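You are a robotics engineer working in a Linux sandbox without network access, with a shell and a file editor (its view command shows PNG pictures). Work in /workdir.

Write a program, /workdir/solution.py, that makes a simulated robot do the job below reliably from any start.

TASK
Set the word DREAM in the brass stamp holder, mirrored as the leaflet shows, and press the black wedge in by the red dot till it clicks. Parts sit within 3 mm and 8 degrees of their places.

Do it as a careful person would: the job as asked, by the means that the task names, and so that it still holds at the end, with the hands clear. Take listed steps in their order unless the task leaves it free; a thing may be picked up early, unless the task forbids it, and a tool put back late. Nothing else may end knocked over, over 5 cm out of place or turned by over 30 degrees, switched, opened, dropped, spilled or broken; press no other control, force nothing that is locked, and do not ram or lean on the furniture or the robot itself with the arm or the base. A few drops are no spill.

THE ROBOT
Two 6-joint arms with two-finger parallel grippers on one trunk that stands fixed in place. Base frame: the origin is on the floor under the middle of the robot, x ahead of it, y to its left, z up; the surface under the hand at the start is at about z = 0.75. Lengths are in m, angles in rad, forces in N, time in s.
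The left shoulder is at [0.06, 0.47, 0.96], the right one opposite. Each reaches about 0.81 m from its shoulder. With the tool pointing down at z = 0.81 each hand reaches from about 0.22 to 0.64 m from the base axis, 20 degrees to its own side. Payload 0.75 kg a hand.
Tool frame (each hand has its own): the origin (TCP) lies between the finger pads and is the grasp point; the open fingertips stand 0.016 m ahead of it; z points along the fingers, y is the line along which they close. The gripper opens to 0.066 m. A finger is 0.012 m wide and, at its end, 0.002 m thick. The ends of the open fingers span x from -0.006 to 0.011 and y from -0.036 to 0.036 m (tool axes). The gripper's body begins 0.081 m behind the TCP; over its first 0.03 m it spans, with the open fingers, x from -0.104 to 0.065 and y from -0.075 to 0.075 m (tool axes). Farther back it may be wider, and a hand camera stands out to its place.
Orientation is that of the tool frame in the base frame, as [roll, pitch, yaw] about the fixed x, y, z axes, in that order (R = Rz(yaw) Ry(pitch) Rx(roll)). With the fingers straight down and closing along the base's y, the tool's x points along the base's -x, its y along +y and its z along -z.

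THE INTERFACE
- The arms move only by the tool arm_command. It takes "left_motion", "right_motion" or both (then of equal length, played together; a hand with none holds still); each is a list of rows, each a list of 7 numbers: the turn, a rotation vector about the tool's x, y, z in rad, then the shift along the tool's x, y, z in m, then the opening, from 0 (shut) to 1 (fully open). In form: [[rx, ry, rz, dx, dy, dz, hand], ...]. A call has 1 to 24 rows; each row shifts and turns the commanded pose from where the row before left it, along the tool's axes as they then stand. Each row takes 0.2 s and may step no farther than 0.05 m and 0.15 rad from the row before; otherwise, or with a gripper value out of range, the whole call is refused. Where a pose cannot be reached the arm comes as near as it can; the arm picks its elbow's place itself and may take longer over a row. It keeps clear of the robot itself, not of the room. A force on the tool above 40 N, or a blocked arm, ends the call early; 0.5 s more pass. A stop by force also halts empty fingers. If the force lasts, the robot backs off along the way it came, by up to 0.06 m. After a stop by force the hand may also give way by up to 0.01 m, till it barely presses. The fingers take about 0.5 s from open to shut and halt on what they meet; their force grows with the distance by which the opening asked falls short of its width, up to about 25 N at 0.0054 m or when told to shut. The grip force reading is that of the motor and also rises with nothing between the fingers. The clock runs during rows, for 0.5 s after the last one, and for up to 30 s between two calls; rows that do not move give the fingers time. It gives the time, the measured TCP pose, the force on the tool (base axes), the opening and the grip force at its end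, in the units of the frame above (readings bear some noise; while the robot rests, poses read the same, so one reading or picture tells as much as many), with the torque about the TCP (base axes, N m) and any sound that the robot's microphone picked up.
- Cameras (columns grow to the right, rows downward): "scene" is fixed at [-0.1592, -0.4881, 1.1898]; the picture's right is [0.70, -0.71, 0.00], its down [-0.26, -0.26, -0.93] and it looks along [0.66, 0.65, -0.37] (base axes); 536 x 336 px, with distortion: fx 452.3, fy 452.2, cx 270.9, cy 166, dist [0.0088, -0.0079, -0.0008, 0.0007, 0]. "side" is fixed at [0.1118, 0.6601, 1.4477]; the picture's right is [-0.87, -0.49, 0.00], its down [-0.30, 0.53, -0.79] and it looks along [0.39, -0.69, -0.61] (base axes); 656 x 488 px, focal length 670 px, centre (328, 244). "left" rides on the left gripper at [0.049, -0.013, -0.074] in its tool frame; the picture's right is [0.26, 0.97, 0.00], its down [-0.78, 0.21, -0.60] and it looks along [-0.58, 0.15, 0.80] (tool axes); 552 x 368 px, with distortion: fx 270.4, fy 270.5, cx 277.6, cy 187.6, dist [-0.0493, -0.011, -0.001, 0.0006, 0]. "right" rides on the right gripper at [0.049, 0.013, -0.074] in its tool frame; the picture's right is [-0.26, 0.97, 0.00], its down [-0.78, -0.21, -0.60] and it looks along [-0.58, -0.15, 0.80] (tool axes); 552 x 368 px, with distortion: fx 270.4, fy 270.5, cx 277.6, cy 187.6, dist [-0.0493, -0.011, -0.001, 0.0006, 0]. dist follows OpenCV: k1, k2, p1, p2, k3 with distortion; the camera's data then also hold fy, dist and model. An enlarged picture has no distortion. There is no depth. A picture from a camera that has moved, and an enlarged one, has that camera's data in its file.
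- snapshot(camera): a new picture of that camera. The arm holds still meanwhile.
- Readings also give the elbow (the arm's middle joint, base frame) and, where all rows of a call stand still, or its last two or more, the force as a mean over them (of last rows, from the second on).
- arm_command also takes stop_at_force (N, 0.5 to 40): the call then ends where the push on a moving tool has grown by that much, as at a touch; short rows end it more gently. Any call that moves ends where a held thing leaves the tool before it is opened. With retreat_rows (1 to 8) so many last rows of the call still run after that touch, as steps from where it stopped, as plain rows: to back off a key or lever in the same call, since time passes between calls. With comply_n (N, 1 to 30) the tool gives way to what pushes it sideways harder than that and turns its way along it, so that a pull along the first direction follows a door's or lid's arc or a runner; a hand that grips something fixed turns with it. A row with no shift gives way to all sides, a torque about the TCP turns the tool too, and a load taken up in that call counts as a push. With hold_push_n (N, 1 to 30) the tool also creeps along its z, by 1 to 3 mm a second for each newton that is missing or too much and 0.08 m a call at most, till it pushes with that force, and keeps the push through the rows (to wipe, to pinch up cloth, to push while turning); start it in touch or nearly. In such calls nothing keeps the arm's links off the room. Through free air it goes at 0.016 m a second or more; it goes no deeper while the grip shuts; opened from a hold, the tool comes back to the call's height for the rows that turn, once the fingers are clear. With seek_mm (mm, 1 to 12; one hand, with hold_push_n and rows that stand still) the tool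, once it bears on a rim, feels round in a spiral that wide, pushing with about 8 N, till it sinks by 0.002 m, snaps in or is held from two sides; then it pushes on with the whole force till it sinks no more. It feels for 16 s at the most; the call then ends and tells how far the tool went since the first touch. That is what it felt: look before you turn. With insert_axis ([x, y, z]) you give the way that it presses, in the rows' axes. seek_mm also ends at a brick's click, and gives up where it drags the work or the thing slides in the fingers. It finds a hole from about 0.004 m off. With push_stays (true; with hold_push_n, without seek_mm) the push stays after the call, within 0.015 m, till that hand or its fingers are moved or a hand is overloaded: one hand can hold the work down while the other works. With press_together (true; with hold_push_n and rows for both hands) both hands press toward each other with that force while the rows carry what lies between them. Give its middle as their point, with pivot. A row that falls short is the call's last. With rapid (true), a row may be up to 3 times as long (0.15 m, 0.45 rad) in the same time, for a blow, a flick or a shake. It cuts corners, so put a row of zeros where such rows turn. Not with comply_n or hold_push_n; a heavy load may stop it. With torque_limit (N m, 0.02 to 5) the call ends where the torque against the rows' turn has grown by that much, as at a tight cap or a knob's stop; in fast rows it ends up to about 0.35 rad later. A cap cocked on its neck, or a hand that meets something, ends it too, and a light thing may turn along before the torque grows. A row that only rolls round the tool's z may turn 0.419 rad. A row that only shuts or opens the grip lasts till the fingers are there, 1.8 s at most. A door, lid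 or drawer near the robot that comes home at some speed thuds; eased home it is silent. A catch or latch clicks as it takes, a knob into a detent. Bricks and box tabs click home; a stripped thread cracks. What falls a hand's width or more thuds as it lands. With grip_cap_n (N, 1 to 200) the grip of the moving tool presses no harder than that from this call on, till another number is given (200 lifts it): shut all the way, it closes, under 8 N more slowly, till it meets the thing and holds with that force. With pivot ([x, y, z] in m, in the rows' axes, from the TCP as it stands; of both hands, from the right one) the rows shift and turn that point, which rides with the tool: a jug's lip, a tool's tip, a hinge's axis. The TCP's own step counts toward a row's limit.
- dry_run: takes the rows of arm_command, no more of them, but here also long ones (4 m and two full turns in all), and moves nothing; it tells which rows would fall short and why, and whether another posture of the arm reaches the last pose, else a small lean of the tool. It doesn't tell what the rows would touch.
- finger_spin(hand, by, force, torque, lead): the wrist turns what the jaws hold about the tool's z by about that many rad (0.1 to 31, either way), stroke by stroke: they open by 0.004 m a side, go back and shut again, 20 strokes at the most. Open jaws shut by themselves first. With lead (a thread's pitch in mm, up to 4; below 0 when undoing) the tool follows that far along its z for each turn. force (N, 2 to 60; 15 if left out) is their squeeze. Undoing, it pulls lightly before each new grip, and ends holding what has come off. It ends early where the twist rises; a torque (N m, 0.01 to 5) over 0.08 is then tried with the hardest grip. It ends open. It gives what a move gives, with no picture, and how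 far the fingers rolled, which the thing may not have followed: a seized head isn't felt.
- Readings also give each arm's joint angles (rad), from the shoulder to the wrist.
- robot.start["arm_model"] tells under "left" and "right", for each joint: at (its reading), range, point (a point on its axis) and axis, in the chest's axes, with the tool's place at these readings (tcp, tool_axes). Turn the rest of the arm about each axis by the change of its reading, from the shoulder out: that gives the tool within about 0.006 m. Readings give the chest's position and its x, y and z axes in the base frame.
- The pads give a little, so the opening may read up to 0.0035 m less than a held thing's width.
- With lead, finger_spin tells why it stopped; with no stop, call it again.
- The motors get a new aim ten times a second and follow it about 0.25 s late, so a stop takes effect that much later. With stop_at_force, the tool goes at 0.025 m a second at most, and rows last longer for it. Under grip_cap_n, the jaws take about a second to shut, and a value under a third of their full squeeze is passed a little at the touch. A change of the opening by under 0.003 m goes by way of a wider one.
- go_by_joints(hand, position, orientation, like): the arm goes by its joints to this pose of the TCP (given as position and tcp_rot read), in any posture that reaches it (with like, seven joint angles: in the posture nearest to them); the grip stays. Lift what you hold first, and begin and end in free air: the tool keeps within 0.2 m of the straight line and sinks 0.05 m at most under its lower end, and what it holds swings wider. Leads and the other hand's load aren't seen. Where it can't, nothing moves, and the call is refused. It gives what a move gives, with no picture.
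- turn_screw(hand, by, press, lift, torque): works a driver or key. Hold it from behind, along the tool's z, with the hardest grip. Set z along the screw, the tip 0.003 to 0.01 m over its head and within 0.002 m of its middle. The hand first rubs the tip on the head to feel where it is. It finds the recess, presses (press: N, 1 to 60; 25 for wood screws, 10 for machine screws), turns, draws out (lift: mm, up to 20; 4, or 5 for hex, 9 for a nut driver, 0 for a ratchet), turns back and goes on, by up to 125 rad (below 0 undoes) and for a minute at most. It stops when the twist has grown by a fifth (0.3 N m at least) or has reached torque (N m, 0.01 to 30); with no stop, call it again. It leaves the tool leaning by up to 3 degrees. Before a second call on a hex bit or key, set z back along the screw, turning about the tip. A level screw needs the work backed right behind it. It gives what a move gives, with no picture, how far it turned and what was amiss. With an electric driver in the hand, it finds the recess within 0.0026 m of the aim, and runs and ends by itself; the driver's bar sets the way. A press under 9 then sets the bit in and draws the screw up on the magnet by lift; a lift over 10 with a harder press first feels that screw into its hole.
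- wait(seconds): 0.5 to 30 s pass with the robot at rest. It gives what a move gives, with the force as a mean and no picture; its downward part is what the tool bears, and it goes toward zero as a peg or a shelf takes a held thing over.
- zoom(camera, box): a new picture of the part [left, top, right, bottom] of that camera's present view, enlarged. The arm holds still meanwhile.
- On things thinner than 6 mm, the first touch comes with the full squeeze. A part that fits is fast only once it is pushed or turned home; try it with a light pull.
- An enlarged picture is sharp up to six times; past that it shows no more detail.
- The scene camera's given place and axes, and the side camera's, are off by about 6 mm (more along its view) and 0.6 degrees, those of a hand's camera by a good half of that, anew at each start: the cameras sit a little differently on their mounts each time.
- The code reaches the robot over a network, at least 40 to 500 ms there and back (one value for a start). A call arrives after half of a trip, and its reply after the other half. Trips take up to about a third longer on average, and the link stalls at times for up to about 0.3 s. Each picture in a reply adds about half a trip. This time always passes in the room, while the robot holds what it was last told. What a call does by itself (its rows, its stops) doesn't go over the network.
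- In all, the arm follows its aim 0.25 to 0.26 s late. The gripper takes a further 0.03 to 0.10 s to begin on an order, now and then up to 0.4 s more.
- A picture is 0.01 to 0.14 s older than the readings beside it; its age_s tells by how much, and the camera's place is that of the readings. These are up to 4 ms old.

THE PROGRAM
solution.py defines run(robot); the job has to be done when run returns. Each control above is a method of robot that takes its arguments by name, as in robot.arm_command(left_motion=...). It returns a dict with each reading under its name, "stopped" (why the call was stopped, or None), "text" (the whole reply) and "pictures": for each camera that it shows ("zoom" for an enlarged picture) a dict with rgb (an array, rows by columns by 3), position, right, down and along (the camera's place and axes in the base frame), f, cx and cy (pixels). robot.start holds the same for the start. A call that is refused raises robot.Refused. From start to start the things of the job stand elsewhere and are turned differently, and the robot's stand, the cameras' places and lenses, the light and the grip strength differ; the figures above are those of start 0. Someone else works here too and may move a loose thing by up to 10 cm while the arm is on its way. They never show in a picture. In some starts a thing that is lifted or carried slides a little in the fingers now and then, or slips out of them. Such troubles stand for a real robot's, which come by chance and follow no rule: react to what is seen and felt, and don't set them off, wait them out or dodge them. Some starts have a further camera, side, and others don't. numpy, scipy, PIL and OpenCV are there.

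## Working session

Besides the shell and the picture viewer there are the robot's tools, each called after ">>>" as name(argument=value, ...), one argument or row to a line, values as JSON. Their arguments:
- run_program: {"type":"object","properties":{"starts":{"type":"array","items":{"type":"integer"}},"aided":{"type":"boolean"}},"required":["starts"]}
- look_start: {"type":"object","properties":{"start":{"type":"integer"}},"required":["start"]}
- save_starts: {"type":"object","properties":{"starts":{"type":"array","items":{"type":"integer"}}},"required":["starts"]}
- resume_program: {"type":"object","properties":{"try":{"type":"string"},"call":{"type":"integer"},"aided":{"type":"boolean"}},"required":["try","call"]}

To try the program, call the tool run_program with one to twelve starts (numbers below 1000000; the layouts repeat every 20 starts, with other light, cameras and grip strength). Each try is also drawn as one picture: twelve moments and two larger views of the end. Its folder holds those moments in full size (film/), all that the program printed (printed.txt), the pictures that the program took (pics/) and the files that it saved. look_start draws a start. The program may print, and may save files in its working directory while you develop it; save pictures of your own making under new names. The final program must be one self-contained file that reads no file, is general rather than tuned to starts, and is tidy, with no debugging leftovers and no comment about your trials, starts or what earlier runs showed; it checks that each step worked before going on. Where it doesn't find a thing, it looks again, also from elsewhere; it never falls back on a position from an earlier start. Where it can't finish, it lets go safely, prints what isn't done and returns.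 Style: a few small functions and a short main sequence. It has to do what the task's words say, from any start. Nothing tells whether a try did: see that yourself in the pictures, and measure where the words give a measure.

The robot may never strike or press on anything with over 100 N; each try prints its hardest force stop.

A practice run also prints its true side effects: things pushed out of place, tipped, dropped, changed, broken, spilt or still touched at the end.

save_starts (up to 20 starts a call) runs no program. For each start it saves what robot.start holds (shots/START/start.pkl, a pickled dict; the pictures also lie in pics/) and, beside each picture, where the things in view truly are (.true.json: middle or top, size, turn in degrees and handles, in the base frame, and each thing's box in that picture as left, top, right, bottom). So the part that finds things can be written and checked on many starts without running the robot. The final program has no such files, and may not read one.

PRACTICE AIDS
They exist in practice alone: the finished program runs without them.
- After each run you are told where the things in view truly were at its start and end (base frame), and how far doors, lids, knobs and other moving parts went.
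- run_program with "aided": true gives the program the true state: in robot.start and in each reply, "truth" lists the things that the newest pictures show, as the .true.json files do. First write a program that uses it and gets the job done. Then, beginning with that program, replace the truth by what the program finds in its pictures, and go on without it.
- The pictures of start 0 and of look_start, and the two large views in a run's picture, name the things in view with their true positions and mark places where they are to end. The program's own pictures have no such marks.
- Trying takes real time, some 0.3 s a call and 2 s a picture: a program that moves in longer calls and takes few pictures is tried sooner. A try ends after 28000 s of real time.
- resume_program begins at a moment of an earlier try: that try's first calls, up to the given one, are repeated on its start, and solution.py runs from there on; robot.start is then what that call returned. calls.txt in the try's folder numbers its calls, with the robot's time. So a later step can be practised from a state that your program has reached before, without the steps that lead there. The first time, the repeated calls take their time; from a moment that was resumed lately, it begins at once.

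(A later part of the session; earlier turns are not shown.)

View /workdir/view/a.png

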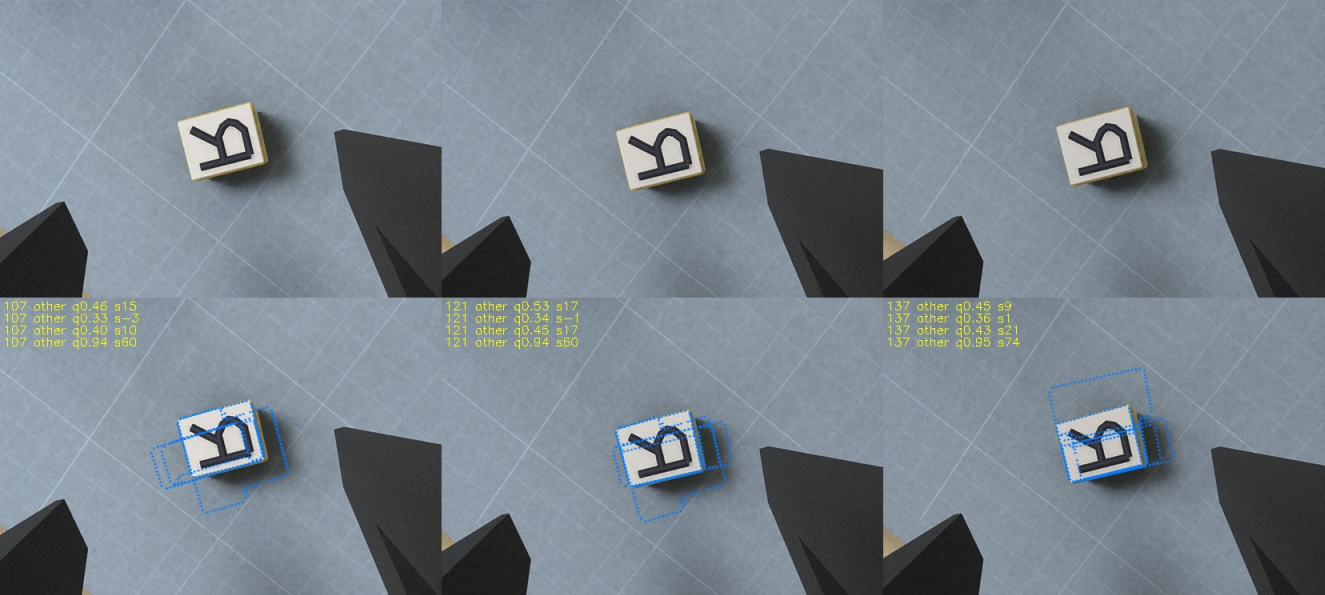

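```bash
cd /workdir && cat src/e_survey.py
```

```text
# ---------------------------------------------------------------- finding things

HALF_TURNS = [pose(rot(np.pi * axis)) for axis in (0 * X, Z, X, Y)]
STANCES = [rot(np.pi / 2 * axis) for axis in (0 * X, X, Y, -X, -Y, 2 * X)]
TABLE_GRID = np.stack(np.meshgrid(np.arange(.19, .8, .0015), np.arange(-.5, .48, .0015), TABLE + .018), -1)[:, :, 0]
LOOKOUT_SPINS = 0, -.9, .9, -1.9, 1.9
LOOKOUT_HEIGHTS = 1.05, .98, 1.1

# Colours in the light and in the shade, as the logarithms of red and of blue over green.
PAINTS = {"D": [(.4, .14), (.48, -.15)], "R": [(.1, -.6), (.22, -1)], "E": [(-.42, -.35), (-.08, -.47)],
          "A": [(-.35, .29), (-.07, .01)], "M": [(.14, .36), (.29, .05)], "P": [(.38, -.36), (.45, -.52)],
          "F": [(-.7, -.03), (-.5, -.07)], "K": [(.68, -.04), (.84, -.06)], "wedge": [(-.03, .02), (.17, -.2)],
          "face": [(0, -.04), (.15, -.2)]}


def tints(colours):
    return np.log((colours[..., ::2] + 8) / (colours[..., 1:2] + 8))


def find_border(arm, view, pairs, xs, ys, yaws):
    """The pose on the table at which the first point of each pair looks bluest beside the second."""
    blueness = np.where(view.covered(arm.fingers()), np.float32("nan"), np.diff(tints(view.image))[..., 0])
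    places, found = np.array(list(product(xs, ys, [TABLE]))), []
    for yaw in yaws:
        uv = view.pixels(MM * np.reshape(pairs, (-1, 3)) @ rot(yaw * Z).T + places[:, None]).astype(np.float32)
        seen = cv2.remap(blueness, uv[..., 0], uv[..., 1], cv2.INTER_NEAREST, borderValue=np.nan)
        scores = np.nansum(np.clip(seen[:, ::2] - seen[:, 1::2], -.3, .3), 1)
        found.append((scores.max(), pose(rot(yaw * Z), places[scores.argmax()])))
    return max(found, key=lambda f: f[0])


def find_holder(bench, arm, view):
    """Finds the grey board, then the holder at its middle, then, unless parts hide it, its red dot."""
    pairs = [[(x, s * 80, 8), (x, s * 120, 0)] for x in range(-200, 201, 40) for s in (-1, 1)]
    pairs += [[(s * 210, y, 8), (s * 250, y, 0)] for y in range(-75, 76, 30) for s in (-1, 1)]
    pairs += [[(1.7 * x, s * 55, 8), (x, s * 10, 25)] for x in range(-48, 49, 12) for s in (-1, 1)]
    yaws = np.arange(-180, 0, 5) * DEG
    _, T = find_border(arm, view, pairs, np.arange(.3, .75, .01), np.arange(-.35, .35, .01), yaws)
    T = raised(T, RIM - TABLE)
    guesses = [moved(T, np.r_[0, 0, dz, 0, 0, turn * DEG]) for dz in (-.02, 0, .02) for turn in (-7, 0, 7)]
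    view = arm.zoom(T[:3, 3], .08)
    fit = fit_shape(view, SHAPES["holder"], guesses, arm.fingers(), .03, 2 * LOOSE)
    for T in fit.T @ np.array(HALF_TURNS[:2]):
        red = tints(view.colours(view.pixels(apply(T, RED_DOT))[None, None]))[0, 0, 0] > .55
        if fit.quality > FAIR_FIT and (T[:3, 0] @ bench.poses["holder"][:3, 0] > .9 if bench.done else red):
            if "holder" not in bench.poses:
                bench.state[12:] = *T[:2, 3], np.arctan2(T[1, 0], T[0, 0])
            bench.learn(arm, "holder", T)
            return "holder" in bench.poses
    return False


def find_leaflet(bench, arm, view):
    """Finds the leaflet by its lower border, and keeps the pose from the clearest view."""
    pairs = [[(x, -92, 7), (x, -104, 0)] for x in range(-200, 201, 20)]
    pairs += [[(s * 203, -96 + .53 * z, z), (s * 218, -96 + .53 * z, z)] for z in range(10, 90, 10) for s in (-1, 1)]
    yaws = np.arange(-114, -65, 2) * DEG
    score, T = find_border(arm, view, pairs, np.arange(.62, .95, .005), np.arange(-.35, .35, .008), yaws)
    if score > bench.leaflet_score:
        bench.leaflet_score, bench.poses["leaflet"] = score, T


def grounded(bench, view, name, T):
    """Slides a part along the line of sight to where it rests."""
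    sight = T[:3, 3] - view.T[:3, 3]
    return bench.resting(name, pose(p=sight * (bench.resting(name, T)[2, 3] - T[2, 3]) / sight[2]) @ T)


def paint_error(view, name, T, hiders):
    """How far the colours of a part's body and face are from those that it should have."""
    across = np.linspace(-.024, .024, 56) * view.f / norm(T[:3, 3] - view.T[:3, 3])
    uv = view.pixels(T[:3, 3]) + np.array(list(product(across, across)))
    solid = np.where(view.inside(uv), cast(view, uv, np.array([*apply(T, SHAPES[name].solids), *hiders]))[1], -1)
    colours, own = view.colours(uv[None])[0], np.isin(solid, (0, 1))
    patches = zip((name, "wedge" if name == "wedge" else "face"), (colours[solid == 0], colours[solid == 1]))
    if name == "wedge" and colours[own].sum() > .75 * np.percentile(colours.sum(1), 80) * own.sum():
        return 1
    return sum(norm(np.linspace(*PAINTS[paint], 9) - np.median(tints(patch), 0), axis=1).min() ** 2
               for paint, patch in patches if len(patch) > 3)


def identify(bench, arm, point):
    """The name and the fit of the part near a point, told by its edges, letter and colour, or None."""
    view, hiders = arm.zoom(point, .04), np.array(bench.hiders(arm, None, point))
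    beside = clearance(box(1, 1, -30, 0)[None] + point, hiders) > 0
    edge_maps(view)[:, view.covered(hiders[beside])[::2, ::2]] = 0

    def placed(name, shape, stances):
        turns = [rot(yaw * Z) @ STANCES[k] for yaw in np.arange(12) * np.pi / 12 for k in stances]
        guesses = [grounded(bench, view, name, pose(R, point)) for R in turns]
        return grounded(bench, view, name, fit_shape(view, shape, guesses, hiders, .02, LOOSE).T)

    refined = lambda name, T: refine(view, SHAPES[name], T, hiders, LOOSE)
    wedges = [refined("wedge", placed("wedge", PLAIN_WEDGE, stances)) for stances in ([0], [2, 4], [5])]
    block = placed("D", PLAIN_BLOCK, [0, 1, 2])
    letters = sorted(PARTS[:-1], key=lambda name: paint_error(view, name, block, hiders))[:4]
    fits = [(name, refined(name, block @ turn)) for name, turn in product(letters, HALF_TURNS)]
    fits.append(("wedge", max(wedges, key=lambda fit: fit.score(.58))))
    seats = [seat("wedge", bench.poses["holder"], along * MM) for along in (0, -5, 5)]
    if norm(seats[0][:3, 3] - point) < .02:
        fits += [("wedge", fit_shape(view, SHAPES["wedge"], [T], hiders, .004, TIGHT)) for T in seats]
    scores = [fit.score() - 400 * paint_error(view, name, fit.T, hiders) for name, fit in fits]
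    name, fit = fits[np.argmax(scores)]
    whole = view.inside(view.pixels(apply(fit.T, OUTLINES[name]))).all()
    note("identify", name, max(scores), "q%.2f" % fit.quality, whole, fit.T[:3, 3] / MM)
    return (name, fit) if whole and max(scores) > 25 and fit.quality > .55 else (None, None)


def notice(bench, arm, point):
    """Notes the part near a point. What is upside down or was seen elsewhere has to fit well."""
    name, fit = identify(bench, arm, point)
    if name and name not in bench.done:
        likely = name not in bench.poses and fit.T[2, 2] > -.5
        room = clearance(apply(fit.T, OUTLINES[name]), bench.solids(name, "holder")).min()
        if room > -4 * MM and (likely or fit.quality > .7):
            bench.learn(arm, name, fit.T)


def notice_parts(bench, arm, view):
    """Looks closer wherever the picture shows something small that is none of the known things."""
    above = np.log(view.colours(view.pixels(TABLE_GRID)) + 10)
    strength = cv2.blur(sum(cv2.cornerMinEigenVal(channel, 11) for channel in cv2.split(above)), (9, 9))
    peaks = (strength == cv2.dilate(strength, np.ones((15, 15)))) & (strength > .01)
    ring = np.array([rot(k * np.pi / 4 * Z) @ X for k in range(8)])
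    for point in TABLE_GRID[peaks][np.argsort(-strength[peaks])]:
        wide, close = view.pixels(point + .016 * ring), view.pixels(point + .007 * ring)
        covered = (cast(view, wide, arm.fingers())[1] >= 0).any() or (cast(view, close, bench.solids())[1] >= 0).any()
        if view.inside(wide).all() and not covered:
            notice(bench, arm, point)


def look_out(bench, arm, spin, height):
    """A wide view of the table from above, with the camera turned round the hand."""
    bench.take_turn(arm)
    arm.gap, q = FULL_GAP, arm.inverse(pose(leaning(0, 0), (.39, np.sign(arm.shoulder[1]) * .15, height)))
    bench.travel(arm, np.r_[q[:5], spin])
    return arm.wide_view()


def views_of_holder(bench, arm):
    """Takes the hand to three sides of the holder, and yields at each."""
    for turn, lean in (180, -25), (40, 35), (-40, 35):
        middle = bench.poses["holder"][:3, 3]
        R = leaning(np.arctan2(*(middle - arm.shoulder)[1::-1]) + turn * DEG, lean * DEG)
        views = [pose(R, middle - R @ (-.08 * far, 0, far)) for far in (.13, .17, .21, .25)]
        for T in [T for T in views if arm.strain(T) < np.inf][:1]:
            yield bench.travel(arm, arm.inverse(T))


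def calibrate(bench, arm):
    """Finds the holder and the leaflet, and learns the arm's offsets from several views of the holder."""
    for height, spin in product(LOOKOUT_HEIGHTS, LOOKOUT_SPINS):
        view = look_out(bench, arm, spin, height)
        if arm.find_fingers():
            view.T = arm.camera()
            if find_holder(bench, arm, view):
                break
    else:
        raise Failed("the holder is not in sight")
    view.T, bench.leaflet_score = arm.camera(), 0
    find_leaflet(bench, arm, view)
    for _ in views_of_holder(bench, arm):
        fit = bench.look(arm, "holder", .025, 1.5 * LOOSE)
        if fit.quality > FAIR_FIT:
            bench.learn(arm, "holder", fit.T)
    bench.leaflet_score = 0


def survey(bench, wanted, height=LOOKOUT_HEIGHTS[0]):
    """Looks over the table with one arm after the other, until the wanted parts are known."""
    for arm, spin in product(bench.arms, LOOKOUT_SPINS):
        if not bench.poses.keys() >= set(wanted):
            view = look_out(bench, arm, spin, height)
            if abs(spin) < 1:
                find_leaflet(bench, arm, view)
            notice_parts(bench, arm, view)


def search(bench, name):
    """Looks for a missing part: over the table, on the holder, and at everything anew from elsewhere."""
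    survey(bench, [name])
    if name not in bench.poses:
        for _ in views_of_holder(bench, bench.left):
            for x, z in product(np.linspace(-.04, .04, 4), (0, .014)):
                if name not in bench.poses:
                    notice(bench, bench.left, apply(bench.poses["holder"], np.array([x, 0, z])))
    for height in LOOKOUT_HEIGHTS[1:]:
        if name not in bench.poses:
            earlier = {other: bench.poses.pop(other) for other in PARTS if other in bench.poses.keys() - bench.done}
            survey(bench, PARTS, height)
            bench.poses = earlier | bench.poses
    if name not in bench.poses:
        raise Failed(f"{name} is nowhere in sight")
```

```bash
cd /workdir && cat src/g_steps.py
```

```text
# ---------------------------------------------------------------- handling parts

def find_again(bench, name, move):
    """Makes sure from close by that a part lies as it is thought to, and looks at what is round it."""
    arm, expected = move.arm, bench.poses.pop(name)
    found, fit = identify(bench, arm, expected[:3, 3])
    if found != name:
        notice_parts(bench, arm, arm.wide_view())
        raise Failed(f"{name} is no longer where it was")
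    alike = name == "wedge" or (move.goal is not None and expected[2, 2] < .9)    # either way round will do
    T = min(fit.T @ np.array(HALF_TURNS[:1 + alike]), key=lambda T: norm(twist(expected, T)[3:]))
    bench.learn(arm, name, T)
    for other in [other for other in PARTS if other in bench.poses and other not in (name, *bench.done)]:
        if norm(bench.poses[other][:3, 3] - T[:3, 3]) < .07:
            fit = bench.look(arm, other, .012, LOOSE)
            if fit.quality > .6:
                bench.learn(arm, other, fit.T)
    notice_parts(bench, arm, arm.wide_view())
    change = twist(expected, bench.poses[name])
    if norm(change[3:]) > 12 * DEG or norm(change[:3]) > .025:
        raise Failed(f"{name} lies otherwise than it did")


def pick(bench, name, move):
    arm, grip, width = move.arm, move.grip, grip_width(name, move.grip)
    bench.take_turn(arm)
    bench.poses[name], arm.gap = move.start, width + 2 * FINGER_ROOM
    bench.travel(arm, arm.inverse(hovering(move.start @ grip)))
    find_again(bench, name, move)
    arm.gap, T = width + FINGER_ROOM, bench.poses.pop(name)
    arm.move(raised(T @ grip, 18 * MM))
    for height, within, slack in (15, 2, 4), (0, 1.5, 2):
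        arm.settle(raised(T @ grip, height * MM), within * MM, slack * MM)
        fit = bench.look(arm, name, .008, in_plane(T, Z), T)
        if fit.quality < FAIR_FIT:
            raise Failed(f"{name} is not between the fingers")
        T = fit.T
    arm.settle(T @ grip, 1.5 * MM, 2 * MM)
    held = inv(arm.tool()) @ T
    note("held", name, twist(inv(grip), held) / MM)
    arm.grip(0)
    if abs(arm.width - width) > 4 * MM:
        raise Failed(f"the fingers missed {name}")
    arm.load = name, held


def lift(arm):
    arm.move(raised(arm.tool(), 25 * MM), hovering(arm.tool()))


def foot(arm):
    """The middle of the held part's underside, in the tool frame."""
    return apply(arm.load[1], -SIZES[arm.load[0]][2] / 2 * Z)


def holds(arm):
    return arm.load is not None and arm.width > grip_width(arm.load[0], inv(arm.load[1])) - 4 * MM


def see_load(arm):
    """Finds how the part sits between the fingers now, since it may have slid."""
    name, held = arm.load
    if not holds(arm):
        raise Failed(f"{name} slipped out of the fingers")
    axis = np.argmax(abs(held[1, :3]))
    held = pose(rot(np.cross(held[:3, axis], Y) * np.sign(held[1, axis])) @ held[:3, :3], held[:3, 3] * (1, 0, 1))
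    view = arm.zoom(apply(arm.tool(), held[:3, 3]), .04)
    for turns, widest in ([0], TIGHT), (range(-40, 41, 10), LOOSE):
        guesses = [raised(arm.tool() @ pose(rot(turn * DEG * Y) @ held[:3, :3], held[:3, 3]), height * MM)
                   for turn, height in product(turns, (0, -4, 4))]
        spread = np.minimum(in_plane(held, Y), widest)
        fit = fit_shape(view, SHAPES[name], guesses, arm.fingers(), .002 + .001 * len(turns), spread)
        if fit.quality > .55:
            break
    arm.load = name, inv(arm.tool()) @ fit.T if fit.quality > FAIR_FIT else held
    note("load", name, twist(held, arm.load[1]) / np.repeat([MM, DEG], 3), "q%.2f" % fit.quality)


def let_go(arm):
    """Opens the fingers and lifts the hand clear. A clicked wedge stays pressed, and gets more room."""
    if not arm.clicked:
        arm.relax()
    arm.grip(min(arm.width + FINGER_ROOM * (2 if arm.clicked else 1), FULL_GAP))
    arm.load = None
    lift(arm)


def set_down(bench, arm, goal):
    """Lowers the held part until the table stops it, and lets go."""
    name = arm.load[0]
    bench.travel(arm, arm.inverse(hovering(goal @ inv(arm.load[1]))))
    see_load(arm)
    tool = goal @ inv(arm.load[1])
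    arm.move(raised(tool, 14 * MM))
    for depth in range(-5, 20, 4):
        arm.nudge(raised(tool, -depth * MM))
        if depth > 0 and arm.tool()[2, 3] - tool[2, 3] > (2.5 - depth) * MM:
            break
    T = bench.resting(name, arm.tool() @ arm.load[1])
    let_go(arm)
    bench.poses[name] = T


def recover(bench):
    """Brings the hands back into free air, and sets down what they hold."""
    for arm in bench.arms:
        low = arm.tool()[2, 3] < RIM + .04
        if holds(arm) and not arm.clicked:
            arm.move(raised(arm.tool(), .04 * low))
        elif low or arm.load:
            let_go(arm)
        arm.jump(arm.tool())
        if arm.load:
            set_down(bench, arm, place_for_load(bench, arm))


# ---------------------------------------------------------------- seating parts

def see_holder(bench, arm, reach, spread):
    fit = bench.look(arm, "holder", reach, spread)
    if fit.quality < FAIR_FIT:
        raise Failed("the holder is not where it was")
    return fit.T


def insert(bench, arm):
    """Lowers the held part into the slot a little off its place, slides it home and pushes it down.

    Lengths are in mm here, and tell where the part's foot is: along from its place, and over the rim.
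    """
    name, holder = arm.load[0], bench.poses["holder"]
    entry, home = (1, -1) if name == "wedge" else (-4, .5)
    tool = lambda along, height: seat(name, holder, along * MM, height * MM) @ inv(arm.load[1])
    place = lambda: apply(inv(holder) @ arm.tool(), foot(arm))
    depth = lambda: -place()[2] / MM
    where = lambda: (place() - STEPS[name] * X) / MM    # note
    bench.travel(arm, arm.inverse(tool(-9, 45)))
    see_load(arm)
    holder = bench.learn(arm, "holder", see_holder(bench, arm, .012, TIGHT))
    for _ in range(6):
        arm.move(tool(-9, 26))
        arm.settle(tool(-9, 26), 3 * MM, 5 * MM, foot(arm))
        arm.settle(tool(-8, 10), 1.5 * MM, 4 * MM, foot(arm))
        see_load(arm)
        holder = see_holder(bench, arm, .004, in_plane(holder, Z))
        arm.settle(tool(entry, 3), .6 * MM, 3 * MM, foot(arm))
        note("above", name, where())
        for height in -5, -7:
            arm.nudge(tool(entry, height), foot(arm))
        note("in", name, where())
        if depth() > 3:
            holder = holder @ pose(p=place() * Y)    # from here on the slot's walls guide the part
            arm.settle(tool(home, -7), 1 * MM, 2.5 * MM, foot(arm))
            note("slid", name, where())
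            for _ in range(2):
                if depth() < 10.5 and not arm.clicked:
                    arm.nudge(tool(home, -12), foot(arm))
            note("down", name, where())
        if arm.clicked or depth() > 8:
            if name == "wedge" and not press(arm):
                raise Failed("the wedge does not click")
            return
        arm.relax()
        arm.move(raised(arm.tool(), 15 * MM))
    raise Failed(f"{name} does not go home")


def press(arm):
    """Presses the held wedge down, harder and harder, and tells whether it clicks."""
    start = arm.aim
    for force in 3, 6, 9, 12:
        if not arm.clicked:
            arm.push(-force * Z, foot(arm), start)
            note("push", force, arm.tool()[:3, 3] / MM, arm.clicked)
    return arm.clicked


def check_letter(bench, arm, name):
    """Makes sure by a new picture that a letter stands in its place, and the right way round."""
    T = seat(name, see_holder(bench, arm, .008, TIGHT))
    fit = bench.look(arm, name, .01, TIGHT, T, T @ HALF_TURNS[1])
    off = twist(T, fit.T)
    note("sits", name, off / np.repeat([MM, DEG], 3), "q%.2f" % fit.quality)
    if fit.quality < FAIR_FIT or norm(off[:3]) > 7 * MM or norm(off[3:]) > 10 * DEG:
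        if fit.quality > .6:
            bench.learn(arm, name, fit.T)
        raise Failed(f"{name} does not sit right")


# ---------------------------------------------------------------- the job

def carry(bench, name, aside=False):
    """Makes one move with a part. If that seats it, gives the arm, which still holds it."""
    search(bench, name)
    move = plan(bench, name, aside)
    note("move", name, move)
    pick(bench, name, move)
    in_place = norm((move.start - seat(name, bench.poses["holder"]))[:2, 3]) < 7 * MM
    if name == "wedge" and in_place and press(move.arm):
        return move.arm
    lift(move.arm)
    if move.goal is None:
        insert(bench, move.arm)
        return move.arm
    set_down(bench, move.arm, move.goal)
    return None


def put_aside(bench, name):
    carry(bench, name, aside=True)


def put_in(bench, name):
    """Takes a part into the holder, setting it down on the way as often as needed."""
    for _ in range(4):
        if arm := carry(bench, name):
            break
    else:
        raise Failed(f"{name} can't be turned the right way")
    let_go(arm)
    if name != "wedge":
        check_letter(bench, arm, name)
    bench.poses[name] = seat(name, bench.poses["holder"])
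    if name == "wedge" and not arm.clicked:
        raise Failed("the wedge came loose again")
    bench.done.append(name)


def persist(step, bench, name):
    """Does a step with a part, with new tries if that goes wrong."""
    for failures in range(12):
        try:
            if failures:
                recover(bench)
            if failures in (4, 8):
                look_round(bench)
            return step(bench, name)
        except Failed as trouble:
            print("Trying again:", trouble)
    raise Failed(f"too many tries with {name}")


def look_round(bench):
    for arm in bench.left, bench.right:
        calibrate(bench, arm)
    survey(bench, PARTS)


def give_up(bench, trouble):
    print(f"Not done: {', '.join(name for name in STEPS if name not in bench.done) or 'parking the arms'} ({trouble})")
    for _ in range(3):
        with suppress(Failed):
            recover(bench)
            return bench.park(*bench.arms)


def run(robot):
    bench = Bench(robot)
    try:
        for arm in bench.arms:
            arm.jump(arm.parking)
        look_round(bench)
        for name in STEPS:
            if name in bench.poses and will_be_crowded(bench, name):
                persist(put_aside, bench, name)
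        for name in STEPS:
            persist(put_in, bench, name)
        bench.park(*bench.arms)
    except Failed as trouble:
        give_up(bench, trouble)
```

```bash
cd /workdir && grep -n -i "identify\|Trying\|Not done" runs/025_start49/trace.txt | head -60; cat dev/hooks.py | head -120
```

```text
20:36 identify K 145.7 q0.79 True [ 542.4 -190.7  771.9]
22:37 identify F 85.2 q0.77 True [538.3 178.2 772. ]
24:38 identify wedge 115.0 q0.85 False [ 328.8 -110.1  762. ]
25:39 identify R 136.2 q0.75 True [ 466.2 -121.7  769.9]
27:40 identify M 134.5 q0.81 True [ 595.1 -270.3  762.1]
29:41 identify wedge 104.7 q0.84 False [ 328.6 -110.8  761.5]
30:42 identify D 99.1 q0.74 True [626.2 -89.9 761.2]
32:43 identify A 40.2 q0.55 True [ 410.6 -222.4  762.8]
34:46 identify E 95.5 q0.85 True [495.3 142.8 774.2]
36:47 identify wedge 105.2 q0.83 True [ 331.7 -108.1  764.9]
38:48 identify P 108.9 q0.80 True [458.2 119.7 775.8]
40:49 identify A 92.6 q0.85 True [384.7 182.1 767.7]
42:50 identify P -23.2 q0.44 False [ 580.7 -243.5  762.1]
44:53 identify D 141.1 q0.75 True [632.  -88.  765.8]
52:72 identify D 169.2 q0.85 True [ 330.4 -236.8  765.5]
54:74 identify A -29.8 q0.38 True [ 424.  -243.8  759.8]
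73:107 identify E 101.5 q0.74 True [ 470.6 -120.   773.3]
74:109 identify E 103.9 q0.74 True [ 470.7 -119.9  773.1]
76:109 PRINT Trying again: R is no longer where it was
78:114 identify A 36.5 q0.53 True [ 413.5 -220.7  762.8]
80:117 identify E 87.0 q0.83 True [496.2 142.8 772.5]
82:118 identify R 144.1 q0.75 True [ 470.2 -119.5  772.6]
85:121 identify E 110.7 q0.76 True [ 470.7 -120.   773.7]
86:123 identify E 113.3 q0.74 True [ 470.9 -119.5  774.1]
88:123 PRINT Trying again: R is no longer where it was
90:129 identify A 40.6 q0.55 True [ 412.9 -221.9  761.8]
92:132 identify E 111.2 q0.85 True [494.8 141.7 771.7]
94:133 identify R 144.5 q0.75 True [ 469.1 -120.2  772.1]
96:134 identify A -0.7 q0.70 False [ 578.6 -242.4  759.4]
98:137 identify E 108.1 q0.74 True [ 470.4 -119.7  773.3]
99:139 identify E 112.9 q0.73 True [ 470.6 -119.4  773.7]
101:139 PRINT Trying again: R is no longer where it was
103:145 identify A 39.2 q0.55 True [ 412.7 -221.1  762.4]
105:148 identify E 90.5 q0.84 True [495.9 142.5 771.8]
107:149 identify R 135.6 q0.75 True [ 469.8 -119.4  772.2]
109:150 identify wedge 24.6 q0.54 False [ 575.4 -238.8  764.2]
111:153 identify E 77.9 q0.73 True [ 470.2 -119.3  773. ]
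112:155 identify E 104.0 q0.74 True [ 470.7 -119.1  773.7]
114:155 PRINT Trying again: R is no longer where it was
134:193 identify A 38.2 q0.54 True [ 412.5 -220.9  763. ]
136:196 identify E 88.5 q0.84 True [493.3 142.6 773.1]
138:197 identify R 148.4 q0.76 True [ 468.1 -119.3  774.2]
140:198 identify E -9.2 q0.57 False [ 579.5 -240.5  760.2]
142:201 identify E 80.5 q0.64 True [ 469.9 -120.8  773.5]
143:203 identify E 78.4 q0.73 True [ 469.8 -120.   773.9]
145:203 PRINT Trying again: R is no longer where it was
147:209 identify A 41.6 q0.55 True [ 412.3 -221.5  762. ]
149:212 identify E 38.4 q0.56 True [497.  137.1 772.8]
150:213 identify E 89.7 q0.83 True [496.1 139.9 772. ]
152:214 identify R 143.9 q0.75 True [ 469.9 -121.8  772.4]
154:215 identify P -22.1 q0.45 False [ 581.8 -244.1  759.9]
156:218 identify E 107.5 q0.75 True [ 469.7 -120.8  773.1]
157:220 identify R 150.3 q0.87 True [ 469.8 -120.   773. ]
159:220 PRINT Trying again: R is no longer where it was
161:224 identify E 102.1 q0.75 True [ 469.5 -121.4  772.8]
162:226 identify E 103.3 q0.74 True [ 469.3 -121.8  772.6]
164:226 PRINT Trying again: R is no longer where it was
166:232 identify A 42.2 q0.56 True [ 412.9 -222.2  761.5]
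168:235 identify E 89.8 q0.84 True [493.3 141.  772.5]
170:236 identify R 152.6 q0.77 True [ 468.6 -120.9  772.5]

# ======== practice hooks
import pickle, os, time, traceback
np.set_printoptions(suppress=True, linewidth=200)
class Log:
    def __init__(s, robot):
        s.r = robot; s.start = robot.start; s.log = []; s.n = 0; s.truth = {}; s.note(robot.start)
    def note(s, r):
        for t in r.get('truth') or []: s.truth[t['name'].split()[0]] = t
    def __getattr__(s, n):
        if n == 'Refused': return s.r.Refused
        def f(**k):
            r = getattr(s.r, n)(**k); s.n += 1; s.note(r)
            s.log.append((n, k, {a: b for a, b in r.items() if a not in ('pictures', 'text', 'truth')}))
            extra = [l for l in r['text'].split('\n') if 'sound' in l or 'click' in l or 'heard' in l or 'thud' in l]
            if extra: print('SOUND', extra)
            return r
        return f
COL = dict(D='pink', R='yellow', E='green', A='blue', M='purple', P='orange', F='teal', K='red', wedge='locking', holder='brass')
def true_pose(R, name):
    t = R.truth[COL[name]]; c = np.array(t['centre']) + (.012 * Z if name == 'holder' else 0)
    return pose(rot(t['yaw'] * DEG * Z), c)
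def fmt(x): return ' '.join('%5.1f' % v for v in np.r_[x[:3] / MM, x[3:] / DEG])
def overlay(view, shape, T, hiders, im=None):
    im = view.rgb.copy() if im is None else im
    P, D, b = visible_edges(view, shape, T, hiders, 5)
    for p, s in zip(view.pixels(P), b): cv2.circle(im, tuple(np.round(p * 16).astype(int)), 11, (0, 255, 0) if s else (0, 120, 255), -1, cv2.LINE_AA, 4)
    return im
FITS = []; LOG = None
_fit_shape = fit_shape
def fit_shape(view, shape, guesses, hiders, reach, spread):
    t = time.process_time(); fit = _fit_shape(view, shape, guesses, hiders, reach, spread)
    name = next((n for n, s in SHAPES.items() if s is shape), 'other')
    if not hasattr(view, 'n'): view.n = LOG.n; view.im = view.rgb.copy(); view.k = 0; view.png = cv2.imencode('.png', view.rgb)[1]
    overlay(view, shape, fit.T, hiders, view.im); view.k += 1
    cv2.putText(view.im, f'{view.n} {name} q{fit.quality:.2f} s{fit.score():.0f}', (3, 15 * view.k), 0, .5, (255, 255, 0))
    os.makedirs('dbg', exist_ok=True); cv2.imwrite(f'dbg/{view.n:03d}.jpg', view.im[..., ::-1])
    note('fit',name,'q%.2f s%.0f'%(fit.quality,fit.score())) if name!='other' and len(guesses)<40 else 0
    FITS.append(dict(n=view.n, name=name, pic=dict(png=view.png, f=view.f, cx=view.centre[0] + .5, cy=view.centre[1] + .5), cam=view.T, guesses=guesses, hiders=hiders, reach=reach, spread=spread, fit=(fit.score(),fit.quality,fit.T), t=time.process_time() - t))
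    return fit
MOVES = []
_follow = Arm.follow
def follow(s, path):
    q0, sag = s.q, s.sag; _follow(s, path)
    MOVES.append(dict(n=LOG.n, side=s.side, q0=q0, want=np.array(path[-1]) - s.offsets, aim=s.aim, q=s.q, way=s.way, sag=sag, free=1))
Arm.follow = follow
_print=print; TRACE=[]
def note(*a):
    def f(x):
        if isinstance(x,Move):
            t=x.start@x.grip; return f'{x.arm.side} c{x.cost:.1f} at {x.start[:2,3].round(3)} h{np.arctan2(t[1,0],t[0,0])/DEG:.0f} l{np.arcsin(t[2,0])/DEG:.0f} -> '+('seat' if x.goal is None else str(x.goal[:2,3].round(2)))
        return str(np.round(x,1)) if isinstance(x,(np.ndarray,float)) else str(x)
    TRACE.append(f'{LOG.n} '+' '.join(map(f,a)))
def print(*a): note('PRINT',*a); _print(LOG.n,*a)
_learn=Bench.learn
def learn(s,arm,name,T):
    r=_learn(s,arm,name,T); note('learn',arm.side[0],name,r[:3,3]/MM,'%d%+d'%stance(r),round(np.arctan2(r[1,0],r[0,0])/DEG)); return r
Bench.learn=learn
def wrap(main):
    def run(robot):
        global LOG
        LOG = Log(robot)
        try: main(LOG)
        except Exception: traceback.print_exc(limit=-4)
        finally:
            open('trace.txt','w').write('\n'.join(TRACE)+'\n'); pickle.dump(dict(log=LOG.log, fits=FITS, moves=MOVES), open('log.pkl', 'wb')); print('calls', LOG.n, 'cpu %.0f' % time.process_time())
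    return run
_fl=find_leaflet
def find_leaflet(bench,arm,view):
    _fl(bench,arm,view); T=bench.poses.get('leaflet')
    if T is not None: note('learn leaflet',T[:2,3]/MM,round(np.arctan2(T[1,0],T[0,0])/DEG),float(bench.leaflet_score))
```

```bash
cd /workdir && cat dev/t42.py; echo ------; cat dev/t28.py; echo -----; cat src/b_vision.py; cat dev/ed.py
```

```text
import pickle,glob,sys,re
exec(''.join(open(f).read() for f in sorted(glob.glob('/workdir/src/*.py'))))
from multiprocessing import Pool
cv2.setNumThreads(1)
np.set_printoptions(suppress=True,linewidth=200,precision=1)
def cases(pat,names):
    out=[]
    for run in sorted(sum([glob.glob('/workdir/runs/'+a+'*') for a in pat],[])):
        d=pickle.load(open(run+'/log.pkl','rb')); fresh=False
        for l in open(run+'/trace.txt'):
            w=l.split()
            if w[1]=='move': lean=l.split(' l')[-1].split()[0]; fresh=True
            if w[1]=='load':
                f=[f for f in d['fits'] if f['n']==int(w[0])][0]
                if fresh: rel=inv(f['cam'])@f['guesses'][0]
                if w[2] in names: out.append((run[-2:],int(w[0]),w[2],lean,f,f['cam']@rel,fresh))
                fresh=False
    return out
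def view(f): p=f['pic']; return View(dict(rgb=cv2.imdecode(p['png'],1),f=p['f'],cx=p['cx'],cy=p['cy']),f['cam'])
W=SHAPES['wedge']; DARK=Shape(W.solids,np.zeros(4)); PLAIN=PLAIN_WEDGE
def job(c):
    s,n,name,lean,f,T0,fresh=c; v=view(f); o=''
    for sh in (W,DARK,PLAIN):
        o+=' |'
        for turn in (0,-6,6):
            G=moved(T0,np.r_[0,0,0,0,turn*DEG,0]); G=pose(p=(T0-G)[:3,2]*.01)@G
            fit=fit_shape(v,sh,[raised(G,h*MM) for h in (0,-4,4)],f['hiders'],.003,f['spread'])
            o+=' %4.0f/%2.0f'%(twist(T0,fit.T)[4]/DEG,fit.quality*100)
    return f'{s} {n} l{lean:3s}'+o
if __name__=='__main__':
    with Pool(2) as P: print('\n'.join(P.map(job,[c for c in cases(['016','017','021'],['wedge'])][:62])))
------
from spotlib import *
from multiprocessing import Pool
cv2.setNumThreads(1)
def job(o):
    B,A,v=bench_for(o); t=time.process_time()
    r=identify(B,A,o["point"]); return (r[0],r[1] and r[1].T),time.process_time()-t
al=[]; seen=set(); hard={(118,16),(119,16),(116,63),(116,79),(118,39),(103,64),(106,72),(112,35),(112,51),(114,34),(116,34),(117,61),(119,33),(118,64),(118,5),(112,56)}
for s in STARTS:
    for k,o in enumerate(load(s)):
        o['key']=(s,k); key=(s,o['side'],o['spin'],o['label'] or k); n=o['label']
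        if (s,k) not in hard:
            if o['strength']<(.01 if n else .005) or key in seen or (n and not o['lying'][n] and (k%4 or n in 'PFK')): continue
        seen.add(key); al.append(o)
print(len(al))
with Pool(2) as P: out=P.map(job,al,4)
print('t',np.mean([o[1] for o in out])); bad=[]; cap={}
for o,((n,T),_) in zip(al,out):
    ok=n==o['label']; B,A,v=bench_for(o); e=ang=0
    if ok and n:
        G=B.resting(n,T); e=norm((G-o['true'][n])[:3,3])/MM; ang=norm(twist(o['true'][n],G)[3:])/DEG
        if n=='wedge': ang=min(ang,abs(180-ang))
        ok=e<14 and ((stance(G)[0]!=2) if o['lying'][n] else ang<8)
        if o['lying'][n]: cap.setdefault((o['s'],n),[]).append('%d%+d:%d'%(*stance(G),np.arctan2(G[1,2],G[0,2])/DEG))
    if not ok:
        print(o['key'],o['label'],'->',n,'e%.0f a%.0f'%(e,ang),'%.3f'%o['strength'],end='; ')
        im=overlay(v,SHAPES[n],T,[]) if n else v.rgb; bad.append(cv2.resize(im,(300,200),interpolation=cv2.INTER_AREA))
print()
for k,c in cap.items(): print(k,*c)
bad=bad[:20]; bad+=[bad[0]*0]*(-len(bad)%5)
cv2.imwrite('view/a.png',np.vstack([np.hstack(bad[k:k+5]) for k in range(0,len(bad),5)])[...,::-1])
-----

# ---------------------------------------------------------------- edge fitting

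class View:
    """An enlarged picture, which has no distortion, and the pose of its camera."""

    def __init__(self, picture, T):
        self.T, self.f = T, picture["f"]
        self.centre = np.array([picture["cx"], picture["cy"]]) - .5
        self.rgb = picture["rgb"]
        self.image = cv2.GaussianBlur(self.rgb.astype(np.float32), (0, 0), .8)
        self.edge_maps = None

    def pixels(self, points):
        local = apply(inv(self.T), points)
        return self.f * local[..., :2] / np.maximum(local[..., 2:], 1e-3) + self.centre

    def rays(self, uv):
        return np.concatenate([(uv - self.centre) / self.f, np.ones_like(uv[..., :1])], -1) @ self.T[:3, :3].T

    def inside(self, uv, margin=3):
        return ((uv > margin) & (uv < np.array(self.rgb.shape[1::-1]) - 1 - margin)).all(-1)

    def covered(self, solids):
        """Which pixels show one of the solids or lie close to one."""
        mask = np.zeros(self.rgb.shape[:2], np.uint8)
        for solid in solids:
            cv2.fillConvexPoly(mask, cv2.convexHull(self.pixels(solid).clip(-9999, 9999).astype(np.int32)), 1)
        return cv2.dilate(mask, None, iterations=6) > 0

    def colours(self, uv):
        uv = uv.astype(np.float32)
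        return cv2.remap(self.image, uv[..., 0], uv[..., 1], cv2.INTER_LINEAR, borderMode=cv2.BORDER_REPLICATE)

    def normals(self, points, directions):
        uv = self.pixels(points)
        along = self.pixels(points + 1e-4 * directions) - uv
        return uv, along[:, ::-1] * (-1, 1) / norm(along, axis=1)[:, None]


def cast(view, uv, solids):
    """For each pixel the depth, the solid (-1 for none) and the face that it shows."""
    normals, distances = planes(solids)
    slope = normals @ view.rays(uv).T
    depth = (distances - normals @ view.T[:3, 3])[..., None] / np.where(slope == 0, 1e-30, slope)
    entry = np.where(slope < 0, depth, -np.inf)
    near, far = entry.max(1), np.where(slope >= 0, depth, np.inf).min(1)
    near = np.where((0 < near) & (near < far), near, np.inf)
    first, each = near.argmin(0), np.arange(len(uv))
    return near[first, each], np.where(near[first, each] < np.inf, first, -1), entry[first, :, each].argmax(1)


def visible_edges(view, shape, T, hiders, spacing):
    """Points on the edges in sight, their directions, and the side on which each is black (or 0)."""
    ends = apply(T, shape.solids)[:, EDGES].reshape(-1, 2, 3)
    counts = np.minimum(norm(np.diff(view.pixels(ends), axis=1)[:, 0], axis=1) // spacing, 60).astype(int)
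    start, end = np.repeat(ends, counts, 0).transpose(1, 0, 2)
    directions = (end - start) / norm(end - start, axis=1)[:, None]
    points = start + (end - start) * np.concatenate([np.arange(1, n + 1) / (n + 1) for n in counts])[:, None]
    uv, across = view.normals(points, directions)
    solids = np.concatenate([apply(T, shape.solids), np.reshape(hiders, (-1, 8, 3))])
    tones = np.r_[shape.tones, np.full(len(solids) - len(shape.tones) + 1, np.nan)]
    unhidden = cast(view, uv, solids)[0] > (points - view.T[:3, 3]) @ view.T[:3, 2] - .3 * MM
    (_, a, face_a), (_, b, face_b) = (cast(view, uv + side * across, solids) for side in (-.7, .7))
    shows = (tones[a] != tones[b]) | ((face_a != face_b) & (tones[a] > 0))
    black = np.where(tones[a] == 0, 1, np.where(tones[b] == 0, -1, 0))
    keep = unhidden & shows & view.inside(uv)
    return points[keep], directions[keep], black[keep]


def edge_maps(view):
    """Edge strength at half size for 16 directions: of edges that get brighter that way, and of any."""
    if view.edge_maps is None:
        root = cv2.GaussianBlur(np.sqrt(cv2.pyrDown(view.image) + 10), (0, 0), .5)
        gx, gy = cv2.Sobel(root, -1, 1, 0) / 8, cv2.Sobel(root, -1, 0, 1) / 8
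        maps = []
        for angle in np.arange(16) * np.pi / 8:
            c, s = float(np.cos(angle)), float(np.sin(angle))
            across, along = c * gx + s * gy, c * gy - s * gx
            power = np.maximum((across ** 2 - along ** 2).sum(-1), 0)
            maps.append(power / (power + .15) * (across.sum(-1) >= 0))
        maps += [maps[k] + maps[(k + 8) % 16] for k in range(16)]
        view.edge_maps = np.array([cv2.GaussianBlur(m, (0, 0), 1) for m in maps])
    return view.edge_maps


def slide(view, shape, T, hiders, reach):
    """Shifts the pose across the picture, by up to reach, to where it lies on most edges."""
    points, directions, black = visible_edges(view, shape, T, hiders, 5)
    uv, across = view.normals(points, directions)
    bins = np.round(np.arctan2(across[:, 1], across[:, 0]) * 8 / np.pi).astype(int)
    bins = (bins + 8 * (black < 0)) % 16 + 16 * (black == 0)
    pixel = 2 * (T[:3, 3] - view.T[:3, 3]) @ view.T[:3, 2] / view.f
    r = int(reach / pixel) + 1
    maps = np.pad(edge_maps(view), ((0, 0), (r, r), (r, r)))
    shifts = np.linspace(-1, 1, 2 * r + 1, dtype=np.float32) ** 2
    score = -.04 * len(uv) * (shifts + shifts[:, None])
    for (x, y), k in zip(np.round(uv / 2).astype(int), bins):
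        score += maps[k, y:y + 2 * r + 1, x:x + 2 * r + 1]
    y, x = np.unravel_index(score.argmax(), score.shape)
    return score.max() - .2 * len(uv), pose(p=view.T[:3, :3] @ (x - r, y - r, 0) * pixel) @ T


def edge_peaks(view, uv, across, black, radius):
    """The five strongest edges within radius across each point: their offsets and weights."""
    offsets = np.arange(-radius - 1, radius + 1.1, .5)
    line = uv[:, None] + offsets[:, None] * across[:, None]
    profile = sum(view.colours(line + k * across[:, None, ::-1] * (1, -1)) for k in (-1.5, 0, 1.5)) / 3
    step = (profile[:, 4:] - profile[:, :-4]) / np.sqrt(profile[:, 2:-2].mean(-1, keepdims=True) + 10)
    strength = np.where(black[:, None] * step.sum(-1) < 0, 0, norm(step, axis=-1))
    a, b, c = strength[:, :-2], strength[:, 1:-1], strength[:, 2:]
    height = np.where((b >= a) & (b > c), b, 0)
    place = offsets[3:-3] + .25 * np.clip((a - c) / np.minimum(a - 2 * b + c, -1e-6), -1, 1)
    best = np.argsort(-height, 1)[:, :5]
    height = np.take_along_axis(height, best, 1)
    weight = height ** 2 / (height ** 2 + 1.5) * np.sqrt(height / (height[:, :1] + 1e-9))
    return np.take_along_axis(place, best, 1), weight


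class Fit(namedtuple("Fit", "T count quality")):
    """A pose, the number of edge points in sight, and how well they lie on edges, from 0 to 1."""

    def score(self, par=.35):
        return self.count * (self.quality - par)


def refine(view, shape, T, hiders, spread):
    """Pulls the pose onto the picture's edges, from many nearby starts at first.

    spread tells, as a twist, how far off the given pose is thought to be.
    """
    expected, stiffness, random = T, 1 / np.square(spread), np.random.default_rng(0)
    for radius, starts in (14, 80), (7, 20), (4, 1), (3, 1):
        points, directions, black = visible_edges(view, shape, T, hiders, 4 if starts == 1 else 7)
        if len(points) < 20:
            return Fit(T, np.inf, 0)
        uv, across = view.normals(points, directions)
        places, weights = edge_peaks(view, uv, across, black, radius)
        nudged = [apply(moved(T, 1e-6 * unit) @ inv(T), points) for unit in np.eye(6)]
        J = np.sum((view.pixels(np.array(nudged)) - uv) * across, -1).T / 1e-6
        scatter = inv(J.T @ J / len(J) / (radius / 6) ** 2 + np.diag(stiffness))
        steps, off = random.multivariate_normal(np.zeros(6), scatter, starts), twist(expected, T)
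        steps[0] = 0
        for width in np.geomspace(max(radius / 6, 1.2), 1, 8):
            miss = places - (steps @ J.T)[..., None]
            near = weights * np.exp(-.5 * (miss / width) ** 2)
            gain = .2 / width ** 2 / (near.sum(-1) + .3)
            H = (J.T * (gain * near.sum(-1))[:, None]) @ J + np.diag(stiffness)
            pull = (gain * (near * miss).sum(-1)) @ J - stiffness * (steps + off)
            steps = steps + 1.3 * np.linalg.solve(H, pull[..., None])[..., 0]
        best = np.argmax(near.max(-1).sum(1) - (steps + off) ** 2 @ stiffness)
        T, matched = moved(T, steps[best]), near[best].max(-1)
    return Fit(T, len(matched), matched.mean())


def fit_shape(view, shape, guesses, hiders, reach, spread):
    """The best fit that starts from one of the guessed poses."""
    slid = sorted((slide(view, shape, T, hiders, reach) for T in guesses), key=lambda s: -s[0])
    return max((refine(view, shape, T, hiders, spread) for _, T in slid[:6]), key=Fit.score)

def sub(f,a,b):
    import glob
    p=glob.glob('/workdir/src/'+f+'*')[0]; s=open(p).read(); assert s.count(a)==1,(f,s.count(a),a); open(p,'w').write(s.replace(a,b))
def between(f,a,b,new):
    import glob
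    p=glob.glob('/workdir/src/'+f+'*')[0]; s=open(p).read(); i=s.index(a); j=s.index(b,i+1) if b else len(s); open(p,'w').write(s[:i]+new+s[j:])
```

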